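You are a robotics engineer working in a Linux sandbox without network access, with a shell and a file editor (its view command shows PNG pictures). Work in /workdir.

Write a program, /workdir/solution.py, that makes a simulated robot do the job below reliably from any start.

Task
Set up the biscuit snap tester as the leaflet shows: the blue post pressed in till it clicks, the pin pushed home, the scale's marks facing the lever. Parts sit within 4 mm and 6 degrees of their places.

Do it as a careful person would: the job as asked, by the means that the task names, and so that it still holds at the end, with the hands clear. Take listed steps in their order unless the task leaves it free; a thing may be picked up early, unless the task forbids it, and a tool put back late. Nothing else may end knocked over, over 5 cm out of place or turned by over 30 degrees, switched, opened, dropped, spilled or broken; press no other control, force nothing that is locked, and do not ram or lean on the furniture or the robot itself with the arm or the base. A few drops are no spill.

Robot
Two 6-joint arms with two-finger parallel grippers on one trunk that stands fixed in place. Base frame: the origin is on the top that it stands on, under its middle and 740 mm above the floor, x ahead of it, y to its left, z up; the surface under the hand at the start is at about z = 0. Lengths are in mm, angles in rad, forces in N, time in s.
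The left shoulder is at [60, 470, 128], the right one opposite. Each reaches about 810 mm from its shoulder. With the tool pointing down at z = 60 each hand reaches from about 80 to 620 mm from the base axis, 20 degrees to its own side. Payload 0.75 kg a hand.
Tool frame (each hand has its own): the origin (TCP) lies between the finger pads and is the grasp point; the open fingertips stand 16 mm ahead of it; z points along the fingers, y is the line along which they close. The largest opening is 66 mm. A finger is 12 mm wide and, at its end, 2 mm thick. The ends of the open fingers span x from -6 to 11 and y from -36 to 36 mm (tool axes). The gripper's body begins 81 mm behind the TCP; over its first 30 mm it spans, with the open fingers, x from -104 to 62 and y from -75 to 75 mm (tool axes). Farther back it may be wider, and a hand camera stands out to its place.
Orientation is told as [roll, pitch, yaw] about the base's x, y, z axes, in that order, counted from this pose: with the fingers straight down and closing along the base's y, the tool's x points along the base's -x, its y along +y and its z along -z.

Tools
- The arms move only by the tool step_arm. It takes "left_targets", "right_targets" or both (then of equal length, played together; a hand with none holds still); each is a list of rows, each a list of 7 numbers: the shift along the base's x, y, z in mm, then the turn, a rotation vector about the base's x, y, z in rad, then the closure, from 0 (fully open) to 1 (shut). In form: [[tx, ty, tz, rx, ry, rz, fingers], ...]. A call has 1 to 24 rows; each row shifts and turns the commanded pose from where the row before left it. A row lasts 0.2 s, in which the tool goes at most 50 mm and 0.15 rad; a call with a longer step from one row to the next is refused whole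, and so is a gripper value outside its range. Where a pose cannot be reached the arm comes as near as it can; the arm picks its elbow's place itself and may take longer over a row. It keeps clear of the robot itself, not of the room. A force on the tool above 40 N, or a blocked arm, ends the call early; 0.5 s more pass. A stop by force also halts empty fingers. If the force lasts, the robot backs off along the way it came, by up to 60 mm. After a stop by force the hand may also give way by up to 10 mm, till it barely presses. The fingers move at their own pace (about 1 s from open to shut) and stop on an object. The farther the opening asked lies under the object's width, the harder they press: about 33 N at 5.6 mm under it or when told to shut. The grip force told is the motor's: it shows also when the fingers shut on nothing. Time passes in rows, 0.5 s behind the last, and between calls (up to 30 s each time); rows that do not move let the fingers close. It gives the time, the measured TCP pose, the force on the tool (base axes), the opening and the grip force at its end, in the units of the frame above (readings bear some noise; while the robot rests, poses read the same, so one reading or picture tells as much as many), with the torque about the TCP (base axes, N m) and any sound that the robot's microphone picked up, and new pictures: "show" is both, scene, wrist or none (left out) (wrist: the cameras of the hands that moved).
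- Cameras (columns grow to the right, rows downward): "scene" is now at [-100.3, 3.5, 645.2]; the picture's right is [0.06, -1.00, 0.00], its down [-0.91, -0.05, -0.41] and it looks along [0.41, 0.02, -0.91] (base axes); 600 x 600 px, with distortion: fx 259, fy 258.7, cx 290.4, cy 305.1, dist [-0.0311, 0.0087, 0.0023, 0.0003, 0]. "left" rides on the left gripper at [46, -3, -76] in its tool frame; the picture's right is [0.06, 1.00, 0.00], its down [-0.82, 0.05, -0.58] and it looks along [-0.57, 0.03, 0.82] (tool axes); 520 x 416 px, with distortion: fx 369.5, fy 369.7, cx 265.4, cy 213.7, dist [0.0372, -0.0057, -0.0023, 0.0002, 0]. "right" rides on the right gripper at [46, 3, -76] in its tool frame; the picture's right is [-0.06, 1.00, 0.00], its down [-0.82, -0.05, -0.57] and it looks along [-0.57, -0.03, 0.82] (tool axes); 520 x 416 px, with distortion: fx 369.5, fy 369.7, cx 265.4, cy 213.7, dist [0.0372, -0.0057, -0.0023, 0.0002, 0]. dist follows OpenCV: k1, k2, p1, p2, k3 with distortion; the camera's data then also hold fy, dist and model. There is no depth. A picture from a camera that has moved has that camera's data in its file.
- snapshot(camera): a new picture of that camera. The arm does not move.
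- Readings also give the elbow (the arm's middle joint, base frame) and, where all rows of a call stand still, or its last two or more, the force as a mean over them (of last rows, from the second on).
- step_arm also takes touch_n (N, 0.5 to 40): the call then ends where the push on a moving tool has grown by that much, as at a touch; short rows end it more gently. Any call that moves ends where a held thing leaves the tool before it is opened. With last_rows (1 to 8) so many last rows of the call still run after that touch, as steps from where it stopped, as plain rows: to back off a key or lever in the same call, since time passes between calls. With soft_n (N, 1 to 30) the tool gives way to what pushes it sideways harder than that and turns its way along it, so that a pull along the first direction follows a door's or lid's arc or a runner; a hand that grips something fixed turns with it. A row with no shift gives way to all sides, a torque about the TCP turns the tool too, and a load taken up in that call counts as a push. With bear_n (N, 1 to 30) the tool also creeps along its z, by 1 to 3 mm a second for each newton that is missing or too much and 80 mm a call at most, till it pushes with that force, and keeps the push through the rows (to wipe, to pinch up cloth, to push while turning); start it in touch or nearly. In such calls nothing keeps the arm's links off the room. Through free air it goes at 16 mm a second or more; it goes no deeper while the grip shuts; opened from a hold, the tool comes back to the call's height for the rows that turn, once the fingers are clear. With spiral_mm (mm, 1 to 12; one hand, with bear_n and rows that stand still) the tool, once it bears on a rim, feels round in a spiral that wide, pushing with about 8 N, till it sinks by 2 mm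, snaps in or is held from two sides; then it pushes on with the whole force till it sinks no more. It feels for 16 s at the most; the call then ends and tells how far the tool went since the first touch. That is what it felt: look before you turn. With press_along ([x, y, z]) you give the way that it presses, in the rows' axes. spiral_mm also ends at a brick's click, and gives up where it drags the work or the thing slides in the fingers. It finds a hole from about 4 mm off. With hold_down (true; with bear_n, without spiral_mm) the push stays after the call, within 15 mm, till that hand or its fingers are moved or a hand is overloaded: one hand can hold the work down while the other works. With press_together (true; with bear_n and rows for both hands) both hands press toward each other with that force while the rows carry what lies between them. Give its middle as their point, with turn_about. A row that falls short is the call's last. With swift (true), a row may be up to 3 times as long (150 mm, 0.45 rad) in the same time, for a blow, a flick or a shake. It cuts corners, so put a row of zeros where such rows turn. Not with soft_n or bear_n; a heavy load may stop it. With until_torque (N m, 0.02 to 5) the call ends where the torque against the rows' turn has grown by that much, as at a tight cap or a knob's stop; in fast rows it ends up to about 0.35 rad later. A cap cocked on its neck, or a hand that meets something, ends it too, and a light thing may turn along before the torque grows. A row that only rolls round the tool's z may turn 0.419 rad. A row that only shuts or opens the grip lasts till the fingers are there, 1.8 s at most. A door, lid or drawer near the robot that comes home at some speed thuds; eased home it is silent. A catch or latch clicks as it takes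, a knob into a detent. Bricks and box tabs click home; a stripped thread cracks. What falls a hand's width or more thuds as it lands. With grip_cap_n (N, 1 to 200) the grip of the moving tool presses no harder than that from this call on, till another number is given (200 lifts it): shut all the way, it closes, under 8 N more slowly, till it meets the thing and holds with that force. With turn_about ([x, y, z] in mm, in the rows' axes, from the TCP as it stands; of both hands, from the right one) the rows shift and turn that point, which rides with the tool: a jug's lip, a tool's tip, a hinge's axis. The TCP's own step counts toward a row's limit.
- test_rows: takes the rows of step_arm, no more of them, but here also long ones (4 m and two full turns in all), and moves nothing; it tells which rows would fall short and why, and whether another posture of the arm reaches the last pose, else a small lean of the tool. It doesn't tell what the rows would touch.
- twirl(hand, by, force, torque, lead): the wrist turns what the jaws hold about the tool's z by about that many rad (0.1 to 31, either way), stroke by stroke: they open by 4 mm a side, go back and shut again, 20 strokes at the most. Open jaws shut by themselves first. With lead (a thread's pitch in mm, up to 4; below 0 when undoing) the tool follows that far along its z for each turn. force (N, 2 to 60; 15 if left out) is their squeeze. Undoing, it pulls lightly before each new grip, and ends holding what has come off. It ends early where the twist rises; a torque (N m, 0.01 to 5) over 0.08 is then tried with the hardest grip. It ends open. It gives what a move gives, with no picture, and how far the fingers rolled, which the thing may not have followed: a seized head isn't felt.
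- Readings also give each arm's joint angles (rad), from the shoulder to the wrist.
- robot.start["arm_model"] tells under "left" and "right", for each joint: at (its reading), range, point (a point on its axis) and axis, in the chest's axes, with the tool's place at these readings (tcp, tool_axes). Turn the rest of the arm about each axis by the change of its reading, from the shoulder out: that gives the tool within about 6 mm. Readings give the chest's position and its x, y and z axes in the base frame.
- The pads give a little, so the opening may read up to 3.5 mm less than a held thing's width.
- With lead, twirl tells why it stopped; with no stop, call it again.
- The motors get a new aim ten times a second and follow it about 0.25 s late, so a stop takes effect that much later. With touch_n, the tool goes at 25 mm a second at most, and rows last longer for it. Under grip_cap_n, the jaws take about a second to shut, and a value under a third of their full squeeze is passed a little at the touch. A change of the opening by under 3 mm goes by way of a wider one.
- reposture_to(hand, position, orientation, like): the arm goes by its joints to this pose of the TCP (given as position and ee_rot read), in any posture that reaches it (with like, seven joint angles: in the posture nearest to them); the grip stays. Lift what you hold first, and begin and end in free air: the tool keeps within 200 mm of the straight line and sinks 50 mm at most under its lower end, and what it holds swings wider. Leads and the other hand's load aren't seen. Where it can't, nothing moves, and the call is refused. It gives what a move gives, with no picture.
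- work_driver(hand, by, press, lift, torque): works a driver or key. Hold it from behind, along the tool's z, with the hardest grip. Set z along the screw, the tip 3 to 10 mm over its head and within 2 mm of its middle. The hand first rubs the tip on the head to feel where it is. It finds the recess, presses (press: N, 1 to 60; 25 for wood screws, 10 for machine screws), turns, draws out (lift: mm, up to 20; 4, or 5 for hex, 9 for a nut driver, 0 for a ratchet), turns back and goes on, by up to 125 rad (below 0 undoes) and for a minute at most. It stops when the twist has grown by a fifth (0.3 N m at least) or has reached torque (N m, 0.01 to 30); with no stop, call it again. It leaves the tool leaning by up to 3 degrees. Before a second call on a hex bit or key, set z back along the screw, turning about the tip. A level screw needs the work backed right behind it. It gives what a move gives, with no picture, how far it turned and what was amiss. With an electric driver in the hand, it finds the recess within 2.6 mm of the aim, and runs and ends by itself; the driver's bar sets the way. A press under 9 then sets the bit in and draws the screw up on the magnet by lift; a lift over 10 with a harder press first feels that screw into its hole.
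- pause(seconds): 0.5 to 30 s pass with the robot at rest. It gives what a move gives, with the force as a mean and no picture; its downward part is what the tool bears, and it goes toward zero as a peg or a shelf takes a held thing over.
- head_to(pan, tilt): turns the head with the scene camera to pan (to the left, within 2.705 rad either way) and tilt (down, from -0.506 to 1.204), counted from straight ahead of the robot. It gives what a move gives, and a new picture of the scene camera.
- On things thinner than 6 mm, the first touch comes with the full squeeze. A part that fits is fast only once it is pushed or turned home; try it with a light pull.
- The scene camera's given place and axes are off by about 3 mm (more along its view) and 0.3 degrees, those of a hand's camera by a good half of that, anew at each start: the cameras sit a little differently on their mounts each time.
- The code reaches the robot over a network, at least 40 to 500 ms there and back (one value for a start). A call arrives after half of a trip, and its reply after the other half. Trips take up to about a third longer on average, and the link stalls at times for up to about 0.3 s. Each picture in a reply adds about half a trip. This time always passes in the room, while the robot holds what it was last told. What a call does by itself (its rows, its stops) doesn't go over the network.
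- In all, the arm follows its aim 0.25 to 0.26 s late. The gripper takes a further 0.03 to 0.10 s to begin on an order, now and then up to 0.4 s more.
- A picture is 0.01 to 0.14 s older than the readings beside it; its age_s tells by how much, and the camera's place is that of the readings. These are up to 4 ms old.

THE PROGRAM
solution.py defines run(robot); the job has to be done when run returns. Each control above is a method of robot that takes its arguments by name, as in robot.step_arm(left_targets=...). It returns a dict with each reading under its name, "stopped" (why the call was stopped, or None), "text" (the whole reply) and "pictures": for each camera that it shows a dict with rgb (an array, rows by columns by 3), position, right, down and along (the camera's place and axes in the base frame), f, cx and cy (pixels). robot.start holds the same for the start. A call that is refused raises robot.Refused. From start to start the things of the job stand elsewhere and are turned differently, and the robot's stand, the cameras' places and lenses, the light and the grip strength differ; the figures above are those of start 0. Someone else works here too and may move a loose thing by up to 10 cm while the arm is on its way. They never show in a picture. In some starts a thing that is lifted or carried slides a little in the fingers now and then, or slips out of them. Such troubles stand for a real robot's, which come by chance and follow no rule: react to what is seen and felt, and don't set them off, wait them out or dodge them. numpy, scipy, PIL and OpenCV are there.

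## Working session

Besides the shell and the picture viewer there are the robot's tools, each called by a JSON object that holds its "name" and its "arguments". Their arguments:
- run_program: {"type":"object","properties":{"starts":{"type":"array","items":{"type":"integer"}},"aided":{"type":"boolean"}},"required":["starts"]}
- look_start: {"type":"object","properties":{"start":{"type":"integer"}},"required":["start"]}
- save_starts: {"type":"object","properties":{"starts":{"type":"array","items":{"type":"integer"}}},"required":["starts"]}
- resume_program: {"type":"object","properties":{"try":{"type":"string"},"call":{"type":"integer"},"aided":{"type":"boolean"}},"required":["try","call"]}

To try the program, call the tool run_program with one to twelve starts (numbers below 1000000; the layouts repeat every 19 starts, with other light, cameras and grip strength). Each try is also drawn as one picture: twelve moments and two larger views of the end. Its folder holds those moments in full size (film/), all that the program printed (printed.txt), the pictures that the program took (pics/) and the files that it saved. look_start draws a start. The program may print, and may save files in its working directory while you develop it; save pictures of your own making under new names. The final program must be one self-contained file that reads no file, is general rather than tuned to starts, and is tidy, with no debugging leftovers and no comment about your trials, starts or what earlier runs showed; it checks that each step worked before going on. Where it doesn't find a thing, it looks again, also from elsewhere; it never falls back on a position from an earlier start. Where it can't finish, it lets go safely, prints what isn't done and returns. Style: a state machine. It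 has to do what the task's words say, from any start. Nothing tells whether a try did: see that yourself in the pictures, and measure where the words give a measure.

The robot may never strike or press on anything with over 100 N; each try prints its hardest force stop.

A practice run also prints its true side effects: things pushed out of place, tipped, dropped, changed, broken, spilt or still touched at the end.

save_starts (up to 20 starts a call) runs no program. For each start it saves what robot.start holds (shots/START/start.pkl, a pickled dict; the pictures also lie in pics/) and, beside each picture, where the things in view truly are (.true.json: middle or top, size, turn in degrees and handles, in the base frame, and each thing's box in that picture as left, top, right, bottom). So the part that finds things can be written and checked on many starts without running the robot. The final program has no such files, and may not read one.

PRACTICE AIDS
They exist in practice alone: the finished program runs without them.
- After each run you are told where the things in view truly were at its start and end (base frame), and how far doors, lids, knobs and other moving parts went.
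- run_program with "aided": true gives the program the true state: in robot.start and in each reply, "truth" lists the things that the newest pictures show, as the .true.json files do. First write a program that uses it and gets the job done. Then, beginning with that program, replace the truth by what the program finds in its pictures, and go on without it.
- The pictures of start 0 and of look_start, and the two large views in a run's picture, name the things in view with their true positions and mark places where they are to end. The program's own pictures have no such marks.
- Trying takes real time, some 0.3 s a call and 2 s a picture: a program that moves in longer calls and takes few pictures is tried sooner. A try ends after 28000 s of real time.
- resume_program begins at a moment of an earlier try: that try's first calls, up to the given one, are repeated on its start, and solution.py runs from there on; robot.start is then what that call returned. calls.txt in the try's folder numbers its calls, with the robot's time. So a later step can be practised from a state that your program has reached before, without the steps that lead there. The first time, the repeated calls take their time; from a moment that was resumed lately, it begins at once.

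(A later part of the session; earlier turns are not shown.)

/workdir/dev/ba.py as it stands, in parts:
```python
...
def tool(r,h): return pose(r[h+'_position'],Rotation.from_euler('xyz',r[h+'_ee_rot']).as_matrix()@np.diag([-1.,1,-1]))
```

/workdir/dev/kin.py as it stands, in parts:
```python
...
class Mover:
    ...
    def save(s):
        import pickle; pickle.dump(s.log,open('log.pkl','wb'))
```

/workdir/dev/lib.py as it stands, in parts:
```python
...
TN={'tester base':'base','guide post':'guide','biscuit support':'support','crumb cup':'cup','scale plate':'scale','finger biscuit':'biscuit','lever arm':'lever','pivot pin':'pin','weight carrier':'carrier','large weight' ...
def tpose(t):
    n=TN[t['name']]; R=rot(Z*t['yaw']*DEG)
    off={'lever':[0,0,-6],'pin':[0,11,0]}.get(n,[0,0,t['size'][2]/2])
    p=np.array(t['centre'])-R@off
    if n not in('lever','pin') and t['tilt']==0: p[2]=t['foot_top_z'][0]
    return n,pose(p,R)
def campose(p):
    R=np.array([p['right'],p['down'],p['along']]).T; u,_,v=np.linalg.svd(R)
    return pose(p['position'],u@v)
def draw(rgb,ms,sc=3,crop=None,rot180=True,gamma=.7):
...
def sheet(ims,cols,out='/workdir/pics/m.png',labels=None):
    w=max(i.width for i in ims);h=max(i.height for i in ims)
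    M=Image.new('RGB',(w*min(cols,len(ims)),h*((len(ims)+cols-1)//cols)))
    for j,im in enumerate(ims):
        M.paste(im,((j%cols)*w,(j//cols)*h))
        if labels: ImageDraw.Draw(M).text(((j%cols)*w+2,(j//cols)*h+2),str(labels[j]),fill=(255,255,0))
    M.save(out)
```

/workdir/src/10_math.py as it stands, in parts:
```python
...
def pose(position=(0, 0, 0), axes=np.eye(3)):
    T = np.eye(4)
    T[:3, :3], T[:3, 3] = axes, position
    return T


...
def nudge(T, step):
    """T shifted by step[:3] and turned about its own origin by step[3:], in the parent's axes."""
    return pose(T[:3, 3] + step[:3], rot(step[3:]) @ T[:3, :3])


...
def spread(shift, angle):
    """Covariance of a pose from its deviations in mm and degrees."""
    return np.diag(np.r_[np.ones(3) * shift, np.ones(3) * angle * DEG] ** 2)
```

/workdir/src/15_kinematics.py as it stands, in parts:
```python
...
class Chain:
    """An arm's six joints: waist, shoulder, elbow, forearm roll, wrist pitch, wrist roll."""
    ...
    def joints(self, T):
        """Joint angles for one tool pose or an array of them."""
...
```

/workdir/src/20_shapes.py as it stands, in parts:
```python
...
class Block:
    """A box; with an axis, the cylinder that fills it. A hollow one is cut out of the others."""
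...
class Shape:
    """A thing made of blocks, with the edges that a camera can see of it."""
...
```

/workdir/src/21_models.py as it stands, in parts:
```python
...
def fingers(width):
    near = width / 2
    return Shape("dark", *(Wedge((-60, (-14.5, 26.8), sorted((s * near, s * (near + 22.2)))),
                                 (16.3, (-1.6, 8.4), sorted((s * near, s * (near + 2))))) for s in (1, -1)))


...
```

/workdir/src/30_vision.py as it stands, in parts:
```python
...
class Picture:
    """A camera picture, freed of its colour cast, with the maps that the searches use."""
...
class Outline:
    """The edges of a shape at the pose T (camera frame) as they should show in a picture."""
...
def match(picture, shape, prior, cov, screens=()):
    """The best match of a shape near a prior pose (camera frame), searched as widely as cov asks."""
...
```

View /workdir/pics/v0.png

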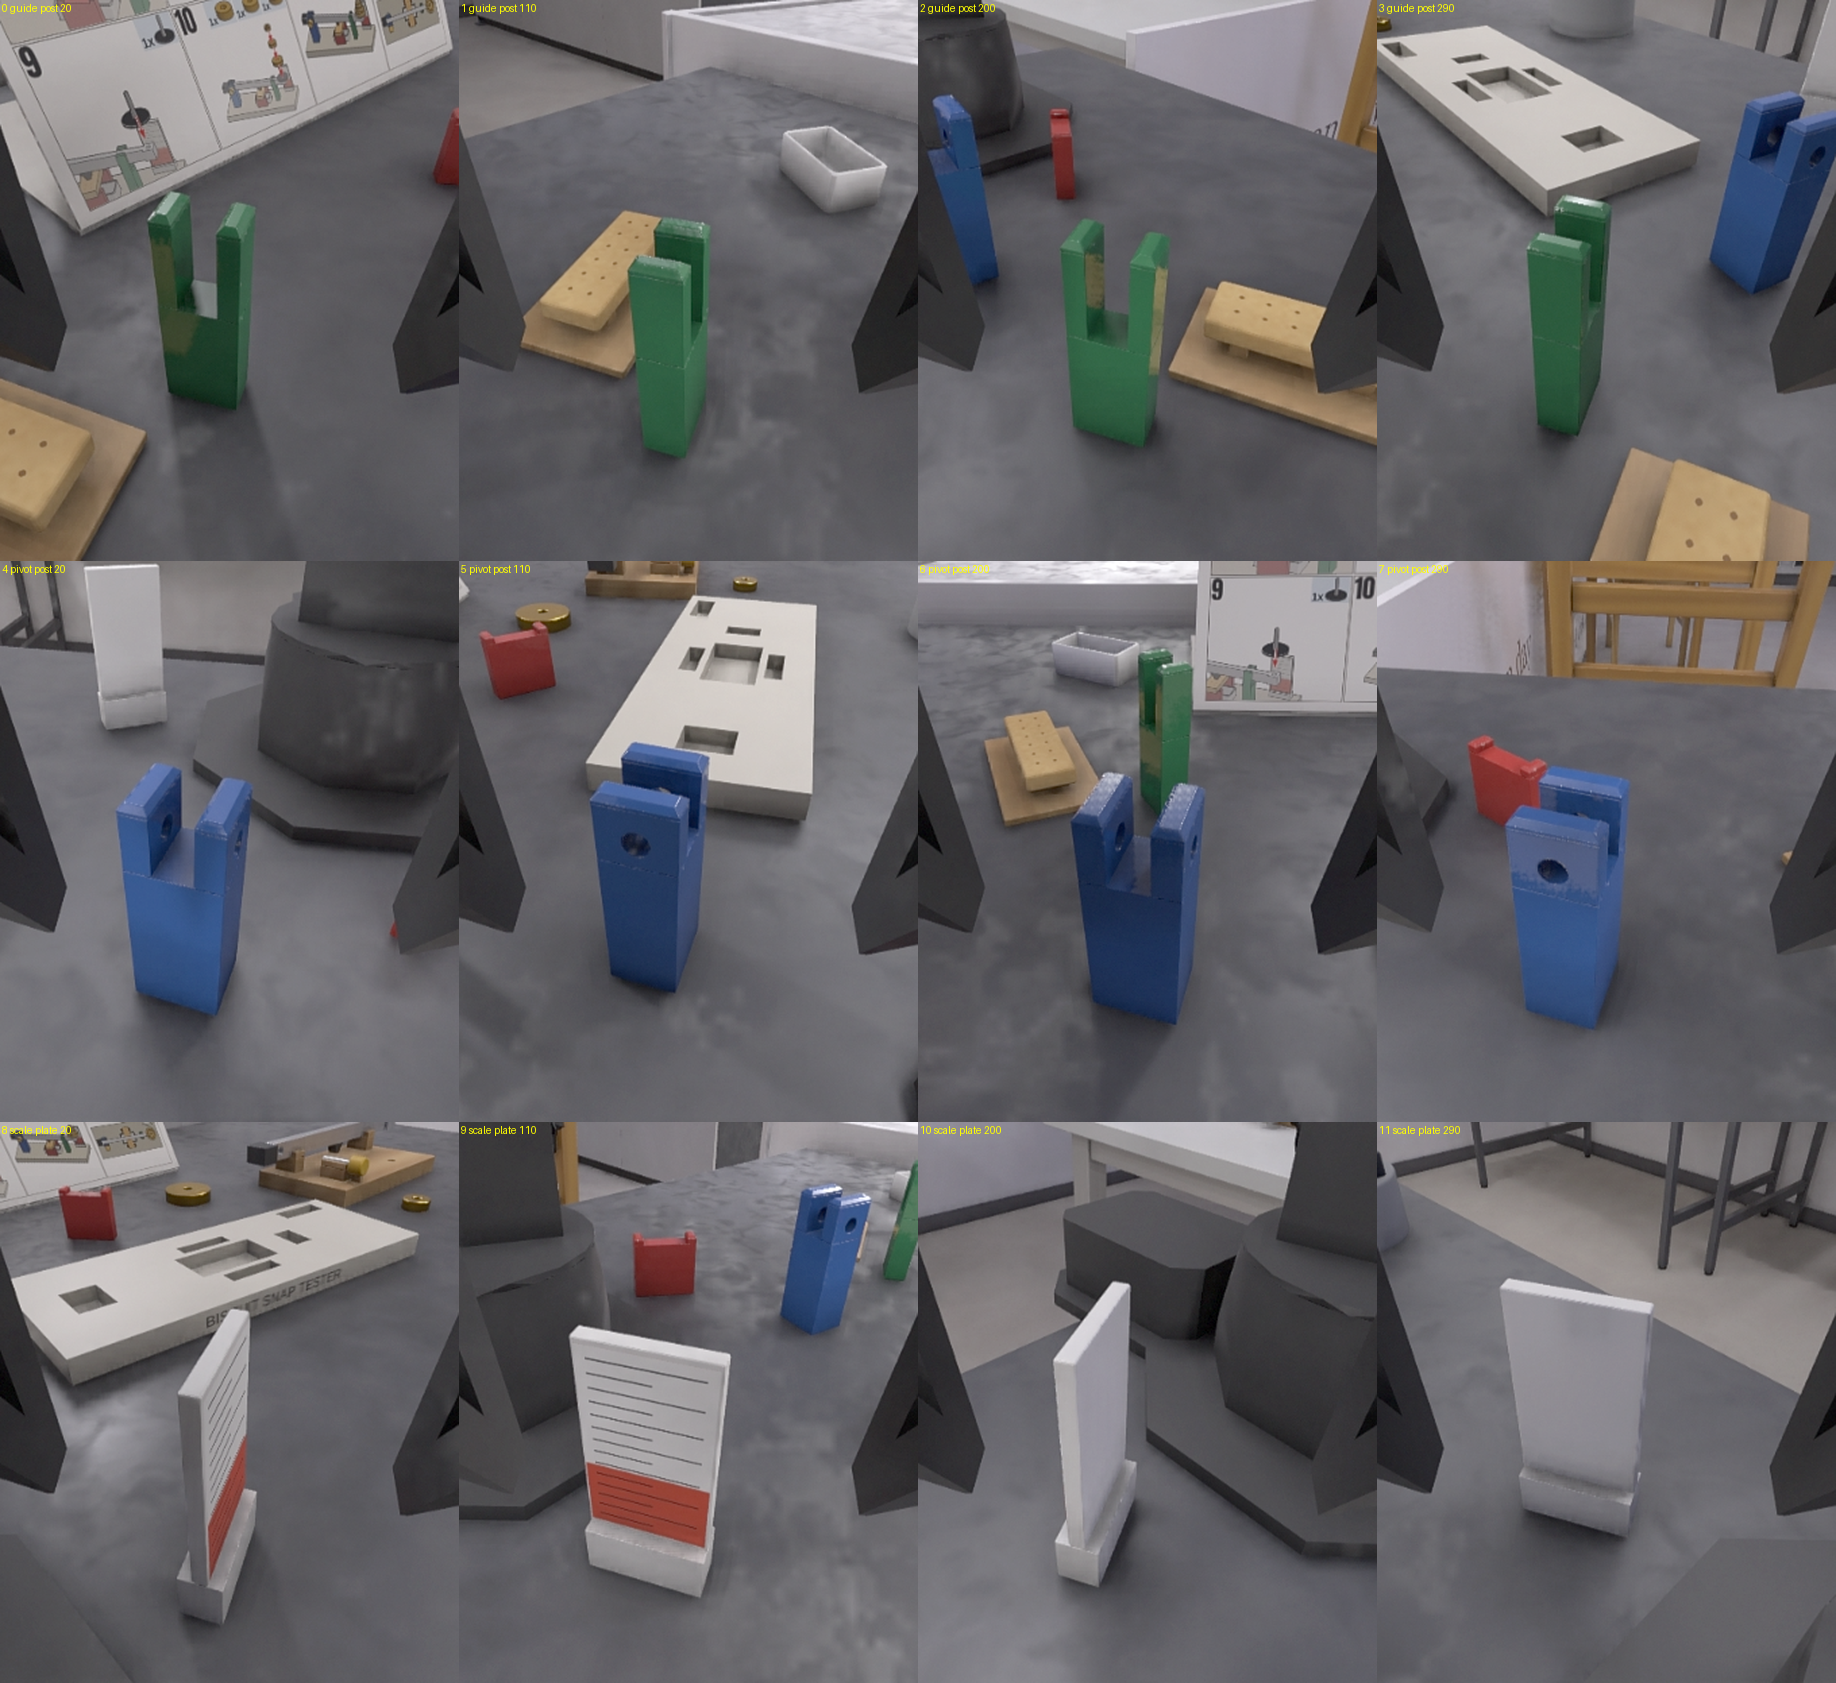

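View /workdir/pics/v2.png

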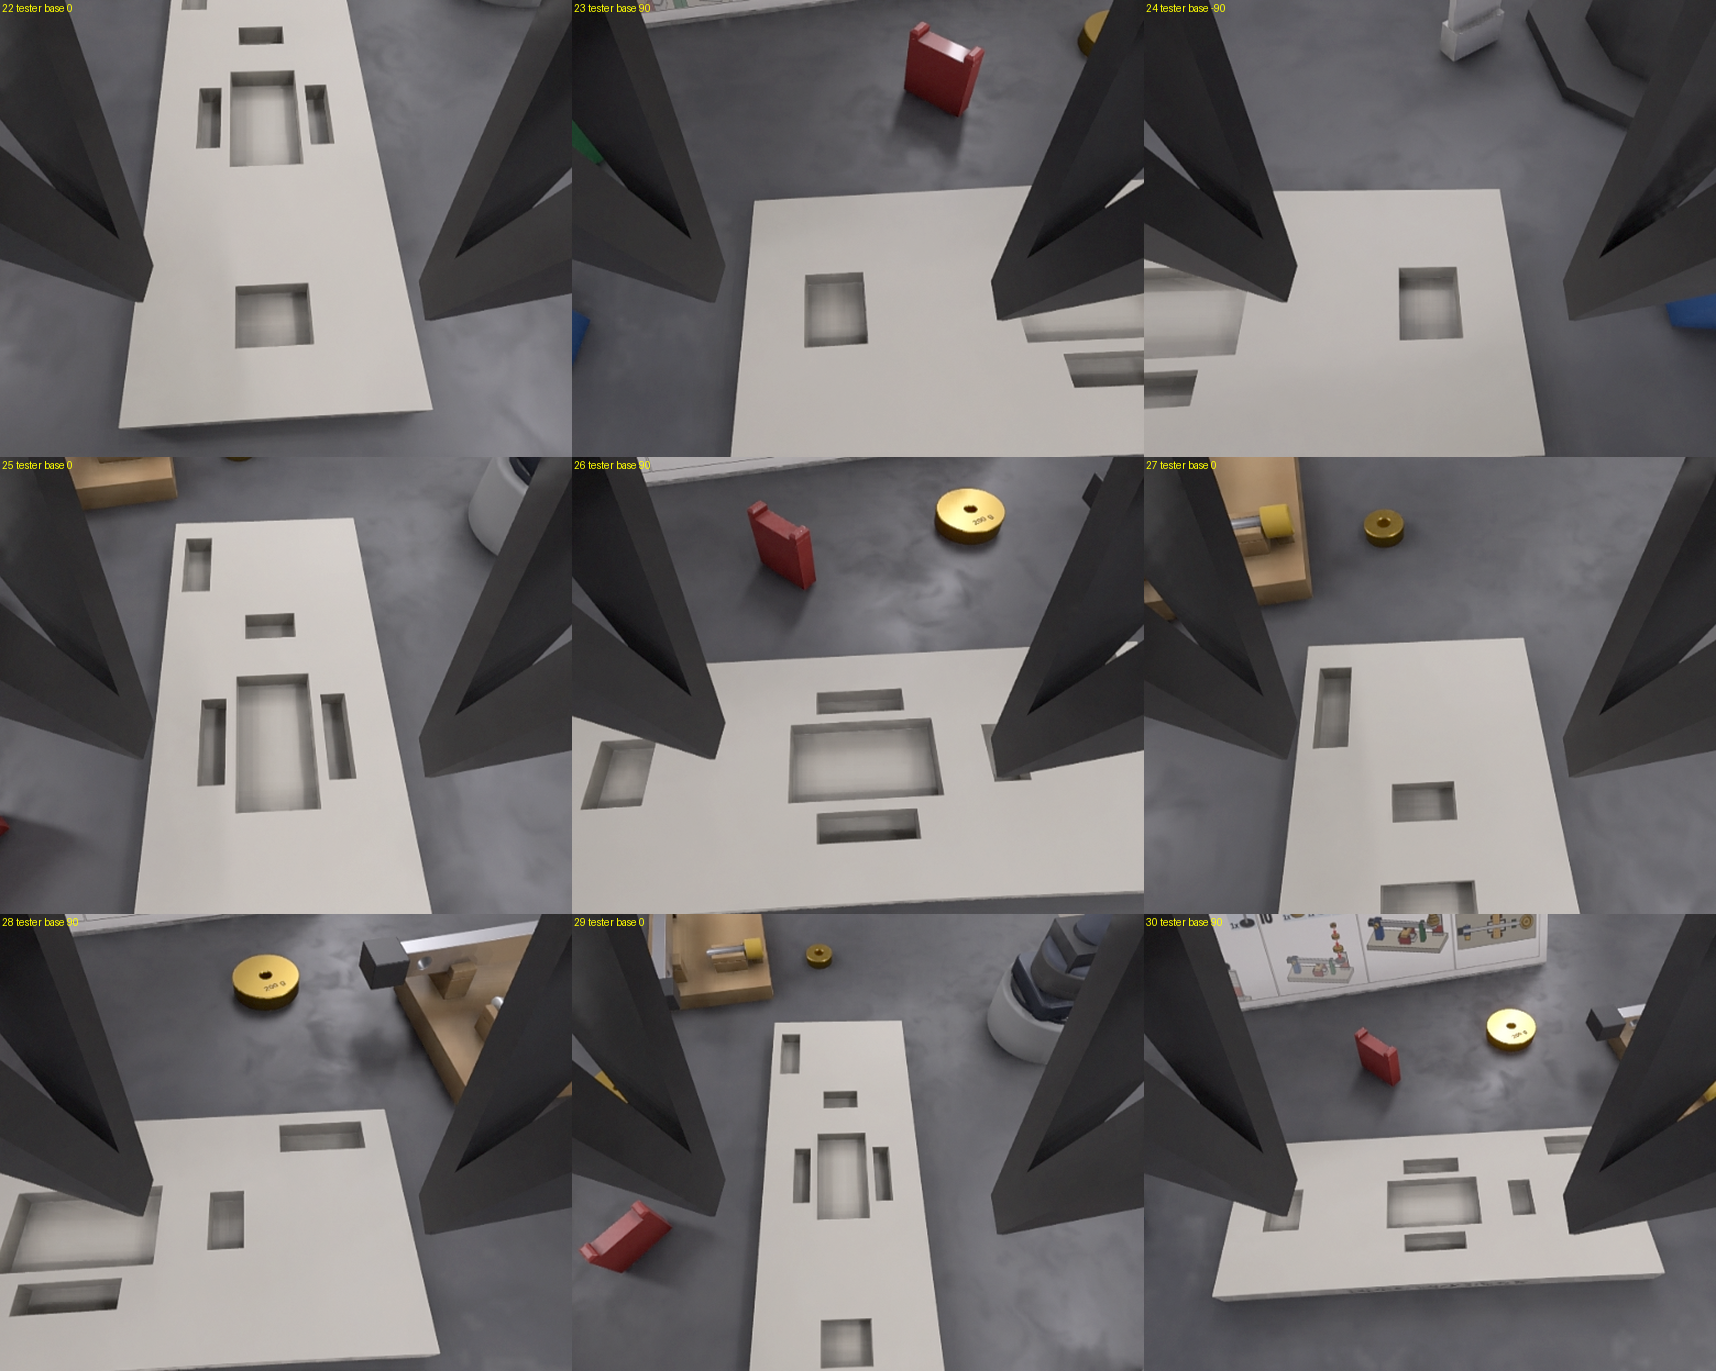

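```bash
cd /workdir; cat > dev/lay.py <<'E'
from lib import *
import json
for s in range(19):
    T=json.load(open(f'shots/{s}/pics/000_scene.true.json'))['things']
    print(s,' '.join('%s(%d,%d,%d%s)'%(TN[t['name']][:4],t['centre'][0],t['centre'][1],t['yaw'],'' if not t['tilt'] else ',T%d'%t['tilt']) for t in T if TN[t['name']] not in('rest','holder')))
E
PYTHONPATH=dev python3 dev/lay.py
```

```text
Traceback (most recent call last):
  File "/workdir/dev/lay.py", line 1, in <module>
    from lib import *
  File "/workdir/dev/lib.py", line 4, in <module>
    for _f in sorted(glob.glob('/workdir/src/*.py')): exec(compile(open(_f).read(),_f,'exec'))
                                                      ~~~~^^^^^^^^^^^^^^^^^^^^^^^^^^^^^^^^^^^^
  File "/workdir/src/10_math.py", line 1, in <module>
    import cv2
ModuleNotFoundError: No module named 'cv2'
```

```bash
cd /workdir; python3 -c "
from PIL import Image
a=Image.open('pics/v3.png');b=Image.open('pics/v4.png');print(a.size,b.size)
a=a.resize((1300,int(a.height*1300/a.width)));a.save('pics/m.png')
b=b.resize((1300,int(b.height*1300/b.width)));b.save('pics/m2.png')
"
```

```text
(1836, 1122) (1976, 1580)
```

View /workdir/pics/m.png

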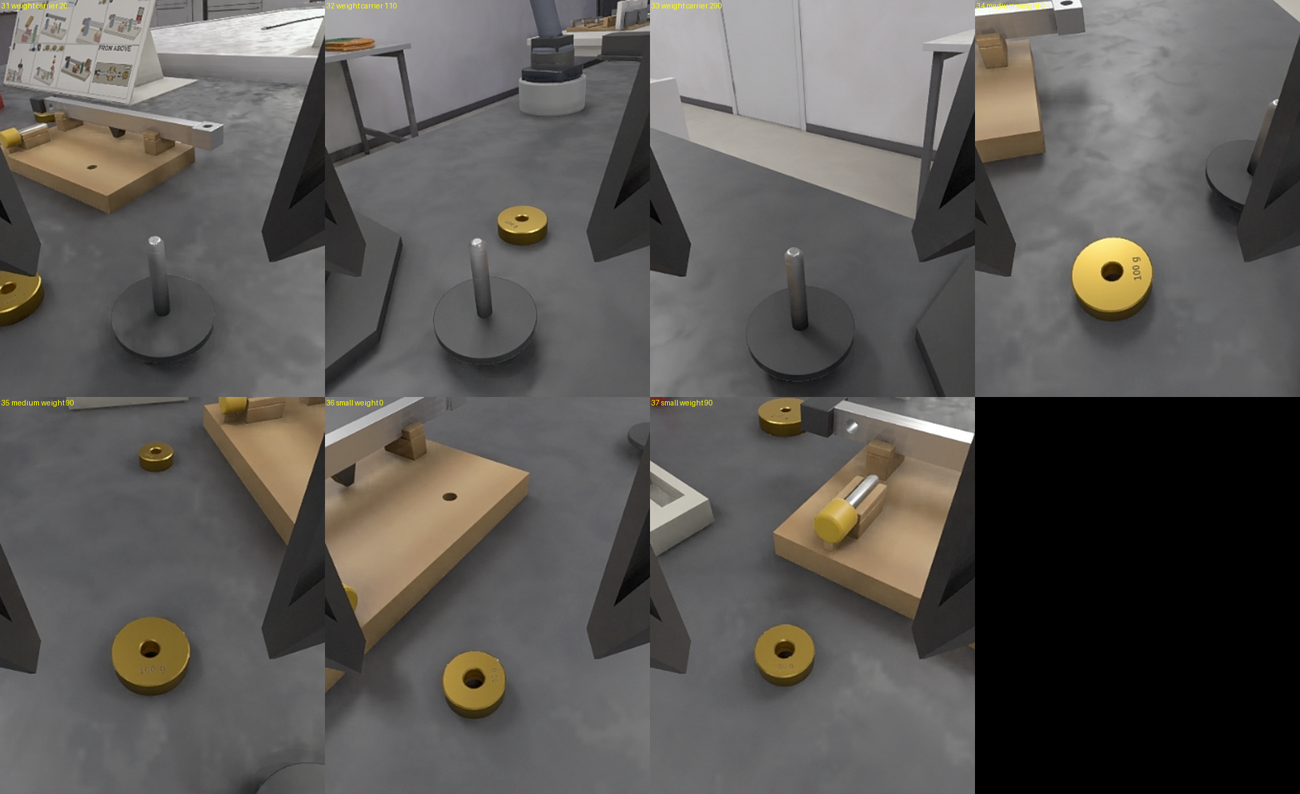

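View /workdir/pics/m2.png

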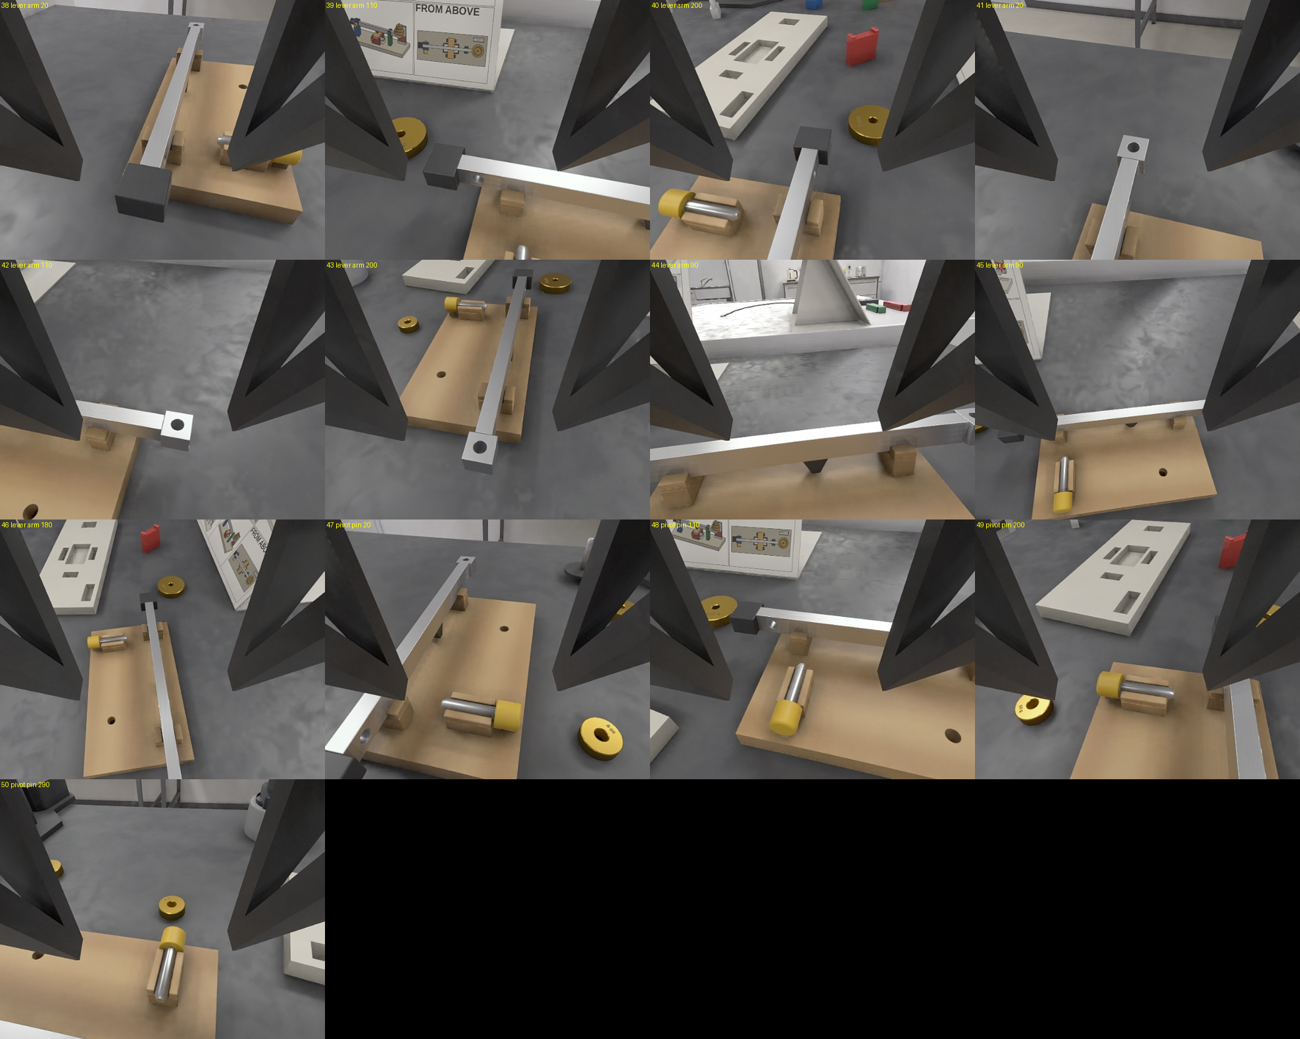

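```bash
cd /workdir; ls runs/005_start17/film; python3 -c "
from PIL import Image
import glob
f=sorted(glob.glob('runs/005_start17/film/*'));print([Image.open(x).size for x in f][:3], Image.open('runs/005_start17/film.png').size)
"; cat > dev/h1.py <<'E'
from ba import *
V=pickle.load(open('data/views17.pkl','rb')); F=fingers(66)
H=Shape("wood", Block(200, 120, (0, 18)), Block((41.5, 50.5), (-34.5, -25.5), (3, 18), axis=2, hollow=True),
  Block((-78,-62),(20,50),(18,40)),Block((62,78),(20,50),(18,40)),Block((-74,-56),(-38,-12),(18,34)))
ims=[]
for i in (37,43,45,47,48,49):
    n,az,el,h,t,r=V[i]
    pic=Picture(r['pictures'][h]); C=campose(r['pictures'][h]); Tl=tool(r,h); M=inv(C)@Tl
    C=nudge(Tl,np.r_[0,0,0,np.array([-1,.3,-3.8])*DEG])@inv(M)
    W=[tpose(t)[1] for t in r['truth'] if t['name']=='lever holder'][0]
    T=inv(C)@W; A=np.eye(6); A[:3,3:]=-np.cross(np.eye(3),T[:3,3]-[0,0,60]); cov=A@spread(4,1.2)@A.T+spread(1,.5)
    m=match(pic,SHAPES['holder'],T,cov,[(F,M,1)]); print(i,m.score)
    ims.append(draw(r['pictures'][h]['rgb'],[Outline(pic,H,m.T,[(F,M,1)],2000)],sc=1.3))
sheet(ims,3)
E
python3 dev/h1.py
```

```text
00_0s.png
01_22s.png
02_45s.png
03_69s.png
04_92s.png
05_116s.png
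06_153s.png
07_190s.png
08_237s.png
09_293s.png
10_364s.png
11_428s.png
[(640, 400), (640, 400), (640, 400)] (1280, 1000)
37 0.9274432083465839
43 0.7721953217371573
45 0.7364091514980691
47 0.620857556855914
48 0.8528885100499267
49 0.9120371822834779
```

View /workdir/pics/m.png

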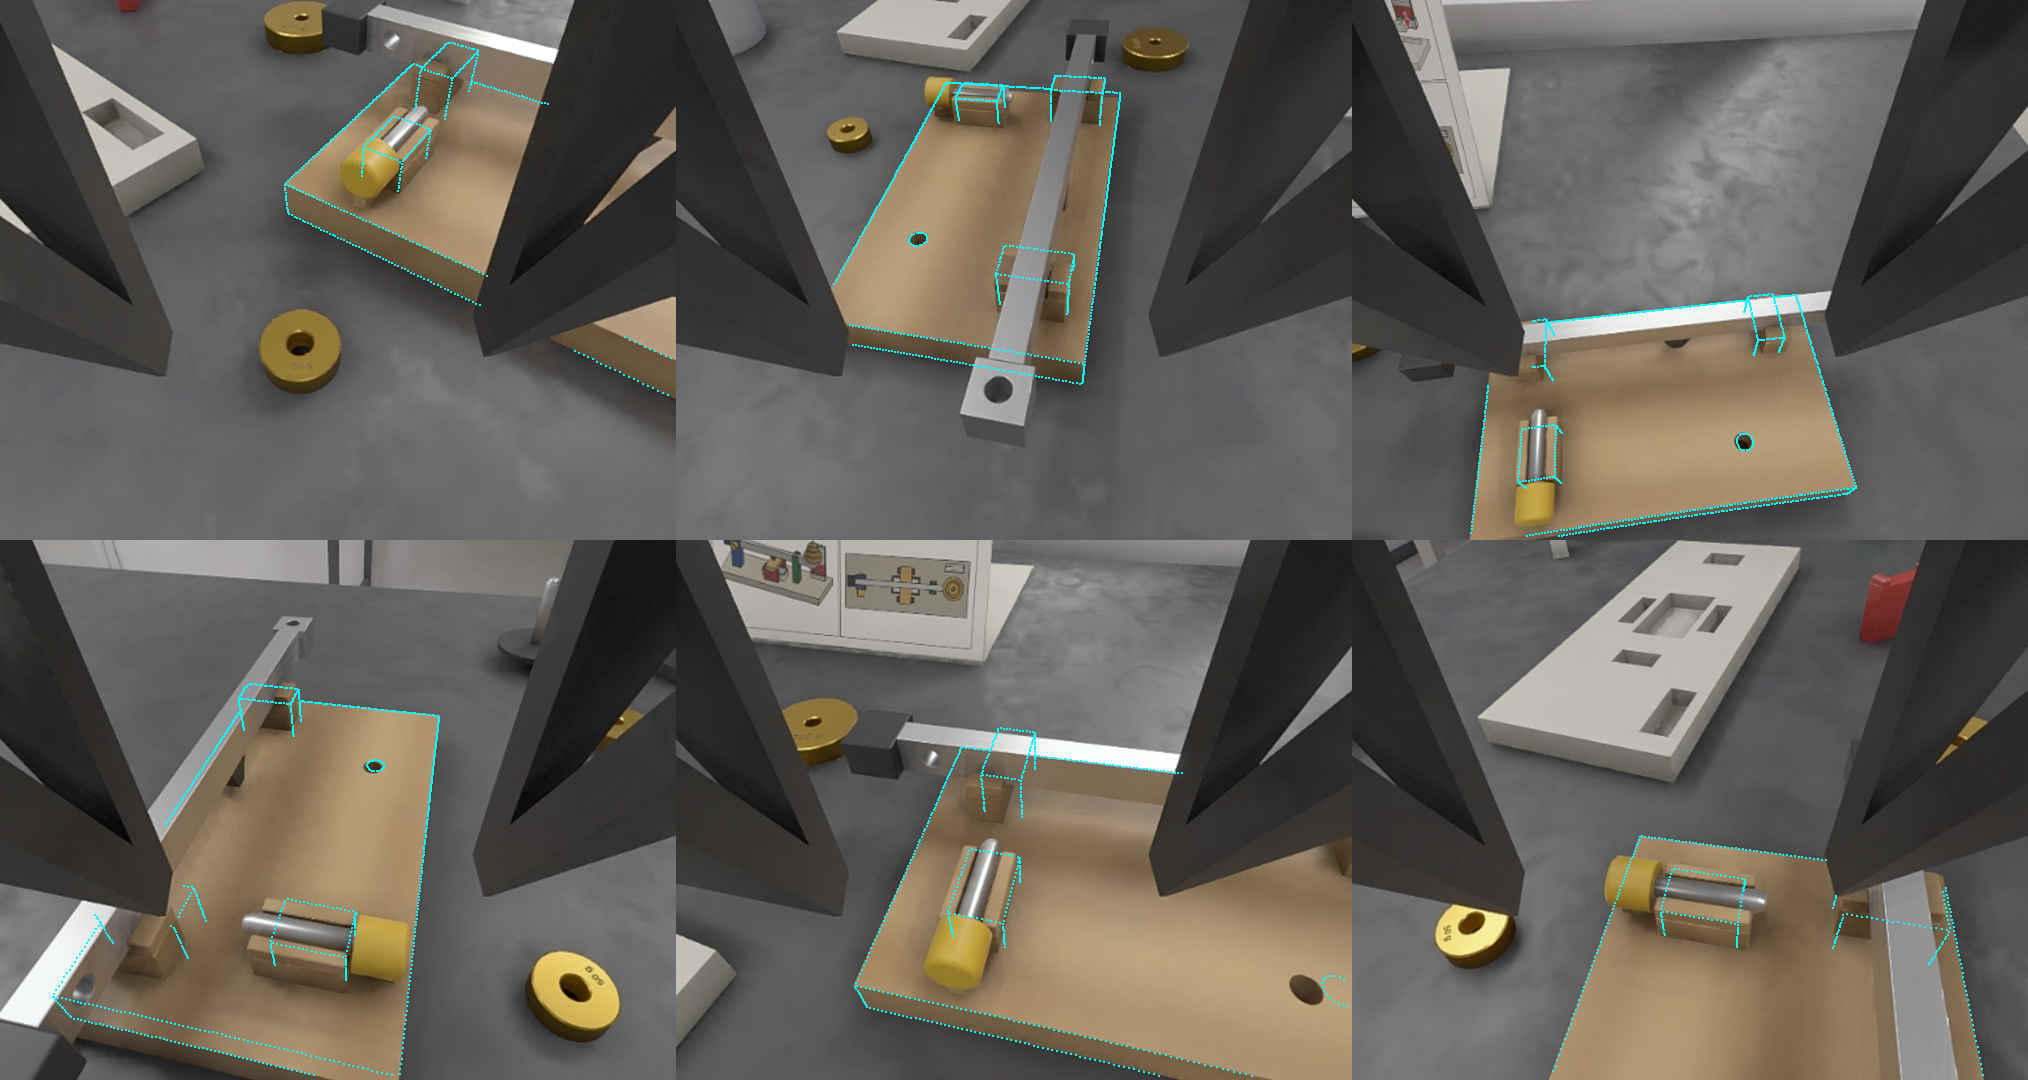

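View /workdir/runs/005_start17/film.png

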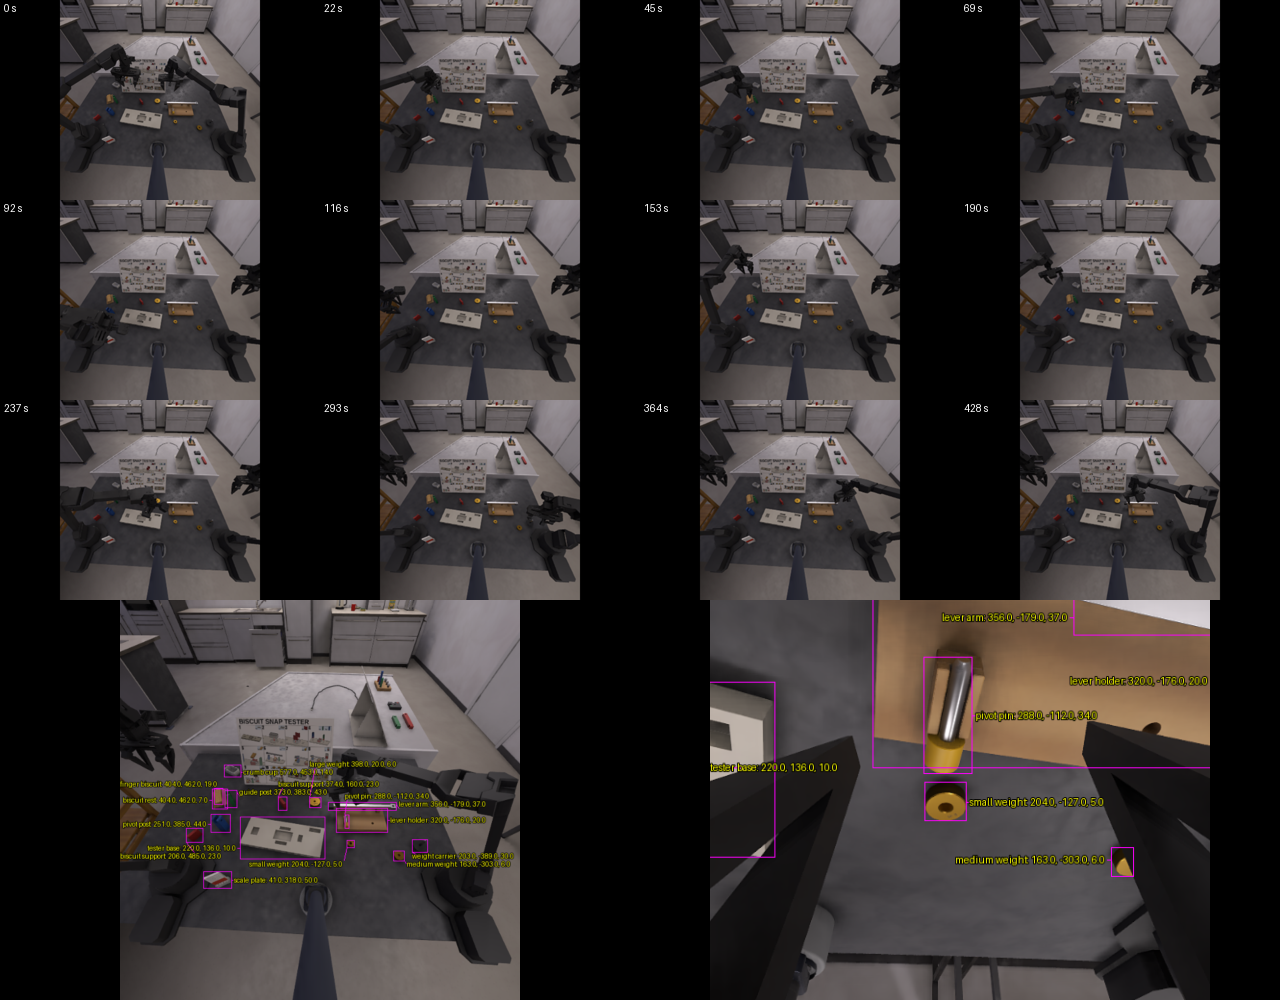

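```bash
cd /workdir; cat > dev/a.py <<'E'
from lib import *
np.set_printoptions(precision=5)
for s in (0,3,7,12):
    r=pickle.load(open(f'shots/{s}/start.pkl','rb'))
    print(s,r['chest position'],r['left_position'],r['left_ee_rot'],r['right_position'],r['right_joint angles'])
print(r['arm_model']['left'])
D=pickle.load(open('data/tri17.pkl','rb'))
r=D[5][1]; print({k:v for k,v in r.items() if k not in('pictures','truth')})
T=pickle.load(open('runs/007_start16/tiny.pkl','rb')); print(len(T),type(T[0]),len(T[0]))
E
python3 dev/a.py; tail -32 runs/007_start16/solution.py; head -c 5000 runs/007_start16/printed.txt
```

```text
0 [0.0, -0.0, 128.0] [419.9, 343.2, 217.0] [0.005, 0.011, 0.0] [352.2, -39.6, 214.7] [0.974, 0.695, 0.0, 0.559, 0.0, 1.901, 0.974]
3 [0.1, 0.0, 128.0] [307.7, 284.4, 320.8] [0.005, 0.005, 0.0] [350.6, -52.9, 215.2] [0.963, 0.609, 0.0, 0.71, 0.0, 1.838, 0.96]
7 [0.1, -0.1, 128.2] [312.7, 278.7, 280.7] [0.007, 0.005, -0.002] [289.4, -16.7, 215.5] [1.101, 0.609, 0.0, 0.71, 0.0, 1.838, 1.1]
12 [-0.0, -0.2, 127.9] [300.0, 187.8, 286.4] [0.007, 0.009, -0.002] [274.4, -94.7, 267.9] [1.052, 0.286, 0.0, 1.052, 0.0, 1.812, 1.049]
{'at': [0.86516, 0.06667, 0.0, 1.29346, 0.00192, 1.7928, 0.86272], 'range': [[-3.05433, 3.05433], [-1.81514, 1.22173], [0.0, 0.0], [0.03491, 3.10669], [-3.05433, 3.05433], [-1.8326, 2.19911], [-3.05433, 3.05433]], 'point': [[60.0, 470.0, -48.0], [60.0, 470.0, 0.0], [60.0, 470.0, 0.0], [111.5, 409.5, 295.4], [238.3, 260.7, 337.2], [301.8, 186.2, 358.1], [300.8, 187.0, 253.4]], 'axis': [[0.0, 0.0, -1.0], [0.7612, 0.6485, 0.0], [0.0, 0.0, 0.0], [0.7612, 0.6485, 0.0], [-0.6342, 0.7444, -0.2091], [0.7615, 0.6482, -0.0019], [0.0088, -0.0074, 0.9999]], 'slides': [False, False, False, False, False, False, False], 'tcp': [300.1, 187.7, 158.4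], 'tool_axes': [[-1.0, 0.0021, 0.008], [0.0022, 1.0, 0.0074], [-0.008, 0.0074, -0.9999]]}
{'stopped': None, 'text': "clock: 14.8\nleft_position: [209.8, 153.5, 87.5]\nleft_ee_rot: [-0.051, -0.009, -1.688]\nleft_wrist_force: [0.7, -0.5, -3.1]\nleft_wrist_torque: [-0.22, -0.15, -0.06]\nleft_width: 65.9\nleft_gripper_force: 0.1\nleft_joint angles: [1.101, 0.089, 0.0, 1.946, 0.051, 1.127, -0.609]\nleft_elbow: [97.7, 392.5, 420.7]\nright_position: [301.0, -481.5, 256.2]\nright_ee_rot: [0.016, 0.007, -0.003]\nright_wrist_force: [4.1, 0.1, 0.6]\nright_wrist_torque: [-0.04, -0.07, -0.05]\nright_width: 65.8\nright_gripper_force: 0.0\nright_joint angles: [-0.061, -0.38, 0.0, 1.861, 0.016, 1.67, -0.056]\nright_elbow: [3.7, -467.1, 429.8]\nleft joints allow a turn about the tool's z of: [2.443, -3.665]\nchest position: [-0.1, 0.0, 128.1]\nchest axes: [[1.0, 0.0, 0.0], [0.0, 1.0, 0.0], [0.0, 0.0, 1.0]]\nhead pan, tilt: [0.038, 0.935]", 'clock': 14.8, 'left_position': [209.8, 153.5, 87.5], 'left_ee_rot': [-0.051, -0.009, -1.688], 'left_wrist_force': [0.7, -0.5, -3.1], 'left_wrist_torque': [-0.22, -0.15, -0.06], 'left_width': 65.9, 'left_gripper_force': 0.1, 'left_joint angles': [1.101, 0.089, 0.0, 1.946, 0.051, 1.127, -0.609], 'left_elbow': [97.7, 392.5, 420.7], 'right_position': [301.0, -481.5, 256.2], 'right_ee_rot': [0.016, 0.007, -0.003], 'right_wrist_force': [4.1, 0.1, 0.6], 'right_wrist_torque': [-0.04, -0.07, -0.05], 'right_width': 65.8, 'right_gripper_force': 0.0, 'right_joint angles': [-0.061, -0.38, 0.0, 1.861, 0.016, 1.67, -0.056], 'right_elbow': [3.7, -467.1, 429.8], "left joints allow a turn about the tool's z of": [2.443, -3.665], 'chest position': [-0.1, 0.0, 128.1], 'chest axes': [[1.0, 0.0, 0.0], [0.0, 1.0, 0.0], [0.0, 0.0, 1.0]], 'head pan, tilt': [0.038, 0.935]}
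111 <class 'tuple'> 2
                p,R=s.cmd[h]; pic=s.r['pictures'][h]
                s.cam[h]=(R.T@(pic['position']-p),R.T@np.array([pic['right'],pic['down'],pic['along']]).T)
        s.log=[]
    def go(s,h,p,R,show='none',g=None,v=40,still=2,**kw):
        if g is not None: s.g[h]=g
        p0,Ra=s.cmd[h]; d=np.array(p)-p0; w=Rot.from_matrix(R@Ra.T).as_rotvec()
        n=int(max(np.linalg.norm(d)/v,np.linalg.norm(w)/0.14))+1
        rows=[list(d/n)+list(w/n)+[s.g[h]]]*n+[[0]*6+[s.g[h]]]*still
        while rows:
            s.r=s.robot.step_arm(**{h+'_targets':rows[:24]},show=show if len(rows)<=24 else 'none',**kw); rows=rows[24:]
        s.cmd[h]=(np.array(p,float),R); s.log.append((h,s.cmd[h],s.r)); return s.r
    def save(s):
        import pickle; pickle.dump(s.log,open('log.pkl','wb'))
def run(robot):
    import pickle
    m=Mover(robot); out=[]
    m.go('right',[300,-480,250],DOWN)
    h='left'
    r=m.go(h,[260,60,130],rz(-1.5)@DOWN); out.append(('go',r))
    def do(tag,n,rows,**kw):
        for i in range(n): out.append((tag,robot.step_arm(left_targets=rows,**kw)))
    z=[0]*7
    do('zero',5,[z])
    do('tiny',12,[[.01,0,0,0,0,0,0]])
    do('x.3',16,[[.3,0,0,0,0,0,0]])
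    do('x-.3+still',16,[[-.3,0,0,0,0,0,0],z,z])
    do('x-.3 touch',10,[[-.3,0,0,0,0,0,0]],touch_n=20)
    do('x-.3 soft',10,[[-.3,0,0,0,0,0,0]],soft_n=30)
    do('z-1',30,[[0,0,-1,0,0,0,0]])
    do('z-2 slow',8,[[0,0,-.4,0,0,0,0]]*5)
    do('zero',3,[z])
    pickle.dump(out,open('tiny.pkl','wb'))
```

```bash
cd /workdir; cp runs/007_start16/tiny.pkl data/; cat > dev/a.py <<'E'
from lib import *
np.set_printoptions(precision=1)
T=pickle.load(open('data/tiny.pkl','rb')); ch=Chain([60,470,128])
def tool(r,h): return pose(r[h+'_position'],Rotation.from_euler('xyz',r[h+'_ee_rot']).as_matrix()@np.diag([-1.,1,-1]))
C=pose([260,60,130],rot(-1.5*Z)@np.diag([-1.,1,-1])); q0=ch.joints(tool(T[0][1],'left'))
st={'go':[0,0,0],'zero':[0,0,0],'tiny':[.01,0,0],'x.3':[.3,0,0],'x-.3+still':[-.3,0,0],'x-.3 touch':[-.3,0,0],'x-.3 soft':[-.3,0,0],'z-1':[0,0,-1],'z-2 slow':[0,0,-2]}
for i,(tag,r) in enumerate(T):
    C[:3,3]+=st[tag]; q=ch.joints(tool(r,'left'))
    if i<3 or (18<i<50 and i%2==0) or (i>70 and i%2==0): print(tag,(q-q0)*1e3,'lead',(ch.joints(C)-q)*1e3)
E
python3 dev/a.py
```

```text
go [0. 0. 0. 0. 0. 0.] lead [ -7.2  10.2 -13.5  16.   -8.5  -4.1]
zero [ 0.2 -0.3 -0.2 -0.7 -1.3  2.4] lead [ -7.4  10.5 -13.3  16.8  -7.2  -6.5]
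zero [-0.3  0.7 -0.4 -0.8 -2.1  1.9] lead [ -6.9   9.5 -13.1  16.8  -6.4  -6.1]
x.3 [-1.5  5.9 -8.5 -0.9 -2.4  3.7] lead [-3.6  5.8 -7.4 17.  -5.2 -5.8]
x.3 [ 1.8  5.6 -9.7 -1.7 -2.6  9.2] lead [ -5.8   7.1  -7.7  17.7  -4.5 -10.2]
x.3 [  2.1   6.8 -12.5  -1.7  -1.    9.5] lead [-4.9  6.8 -6.2 17.7 -5.7 -9.3]
x.3 [  1.9   7.1 -14.4  -1.7   0.5   7.3] lead [-3.6  7.4 -5.8 17.7 -6.6 -5.9]
x.3 [  2.8   6.3 -13.5  -1.5  -1.7  10.2] lead [-3.3  9.1 -8.1 17.5 -3.9 -7.6]
x.3 [  5.7   8.  -16.8  -1.5  -0.1  11. ] lead [-5.   8.3 -6.2 17.5 -5.  -7.2]
x.3 [  6.2   8.7 -18.2  -1.5   0.6  11.5] lead [-4.3  8.5 -6.2 17.5 -5.2 -6.5]
x-.3+still [  7.4   8.9 -18.2  -1.5   0.4  12.6] lead [-5.5  8.3 -6.2 17.5 -5.  -7.7]
x-.3+still [  7.8   9.6 -19.6  -1.5   1.2  13.1] lead [-7.1  6.7 -3.4 17.5 -6.2 -9.4]
x-.3+still [  7.8   9.8 -19.2  -1.5   0.5  13.1] lead [ -8.3   5.6  -2.4  17.5  -6.2 -10.6]
x-.3+still [  7.7  10.1 -19.4  -1.5   0.4  13. ] lead [ -9.4   4.3  -0.7  17.5  -6.5 -11.6]
x-.3+still [  5.7  12.2 -21.6  -0.7   2.3  10.8] lead [ -8.5   1.4   2.9  16.7  -9.  -10.6]
x-.3+still [  4.1  13.6 -21.1  -1.    4.8   9.2] lead [ -8.1  -1.    3.8  17.1 -12.  -10.2]
x-.3+still [  4.2  13.  -18.   -1.    2.5  11.4] lead [ -9.4  -1.2   2.1  17.  -10.1 -13.5]
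x-.3+still [  3.6  12.4 -15.5  -0.7   1.4  10.7] lead [ -9.9  -1.6   1.   16.7  -9.5 -14. ]
z-1 [-10.   11.    1.7  -1.2 -10.2  -4.6] lead [ -8.8  -7.4   5.2  17.2 -12.1 -11.2]
z-1 [-10.1  11.3   6.4  -2.  -17.   -4.4] lead [ -8.7  -6.3   5.1  18.  -11.3 -11.4]
z-1 [-10.9  11.4   7.2  -0.9 -20.6  -5.4] lead [ -7.9  -4.9   8.9  16.9 -13.8 -10.4]
z-1 [-10.6  11.2  14.1  -1.3 -28.1  -4.9] lead [ -8.2  -3.1   6.4  17.3 -12.2 -10.9]
z-1 [-11.4  12.2  19.7  -1.3 -34.7  -5.6] lead [ -7.4  -2.6   5.3  17.3 -11.6 -10.2]
z-1 [-11.1  10.8  24.3  -2.1 -39.8  -4. ] lead [ -7.7   0.4   5.   18.1 -12.5 -11.8]
z-1 [-11.9  10.9  31.5  -1.  -49.8  -5.9] lead [-6.9  1.9  2.1 17.  -8.4 -9.9]
z-1 [-11.7  12.   33.9  -1.  -53.3  -5.6] lead [ -7.1   2.5   4.   17.  -10.9 -10.2]
z-1 [-12.   12.4  38.5  -1.2 -61.4  -5.7] lead [ -6.8   3.8   3.6  17.2  -8.7 -10.1]
z-1 [-11.9  13.5  39.5  -1.2 -63.5  -5.6] lead [ -6.9   4.4   6.7  17.2 -12.5 -10.2]
z-1 [-11.9  13.6  44.2  -2.  -70.2  -5.3] lead [ -6.9   6.1   6.2  18.  -11.7 -10.5]
z-1 [-12.2  13.8  48.   -0.9 -76.8  -5.7] lead [ -6.7   7.7   6.5  16.9 -11.  -10.1]
z-1 [-12.4  15.7  48.9  -0.9 -79.5  -6. ] lead [ -6.4   7.7   9.6  16.9 -14.1  -9.8]
z-1 [-12.   18.3  56.6  -2.1 -87.2  -5. ] lead [ -6.8   7.1   5.8  18.1 -12.3 -10.8]
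z-2 slow [-12.1  19.6  63.9  -2.2 -95.8  -5. ] lead [ -6.7   8.6   4.4  18.2 -12.4 -10.8]
z-2 slow [ -12.6   23.9   70.    -2.2 -106.2   -5.3] lead [ -6.2   8.4   5.9  18.2 -13.6 -10.5]
z-2 slow [ -12.7   26.7   80.4   -1.1 -122.1   -5.4] lead [ -6.2   9.6   2.8  17.1  -9.3 -10.4]
z-2 slow [ -13.    29.5   89.8   -1.2 -134.2   -5.5] lead [ -5.8  11.2   0.7  17.2  -8.7 -10.3]
zero [ -12.6   36.8   90.    -1.2 -136.4   -4.1] lead [ -6.2   6.    4.   17.2 -12.3 -11.7]
zero [ -12.6   37.3   90.7   -1.2 -137.6   -4. ] lead [ -6.2   5.6   3.3  17.2 -11.1 -11.8]
```

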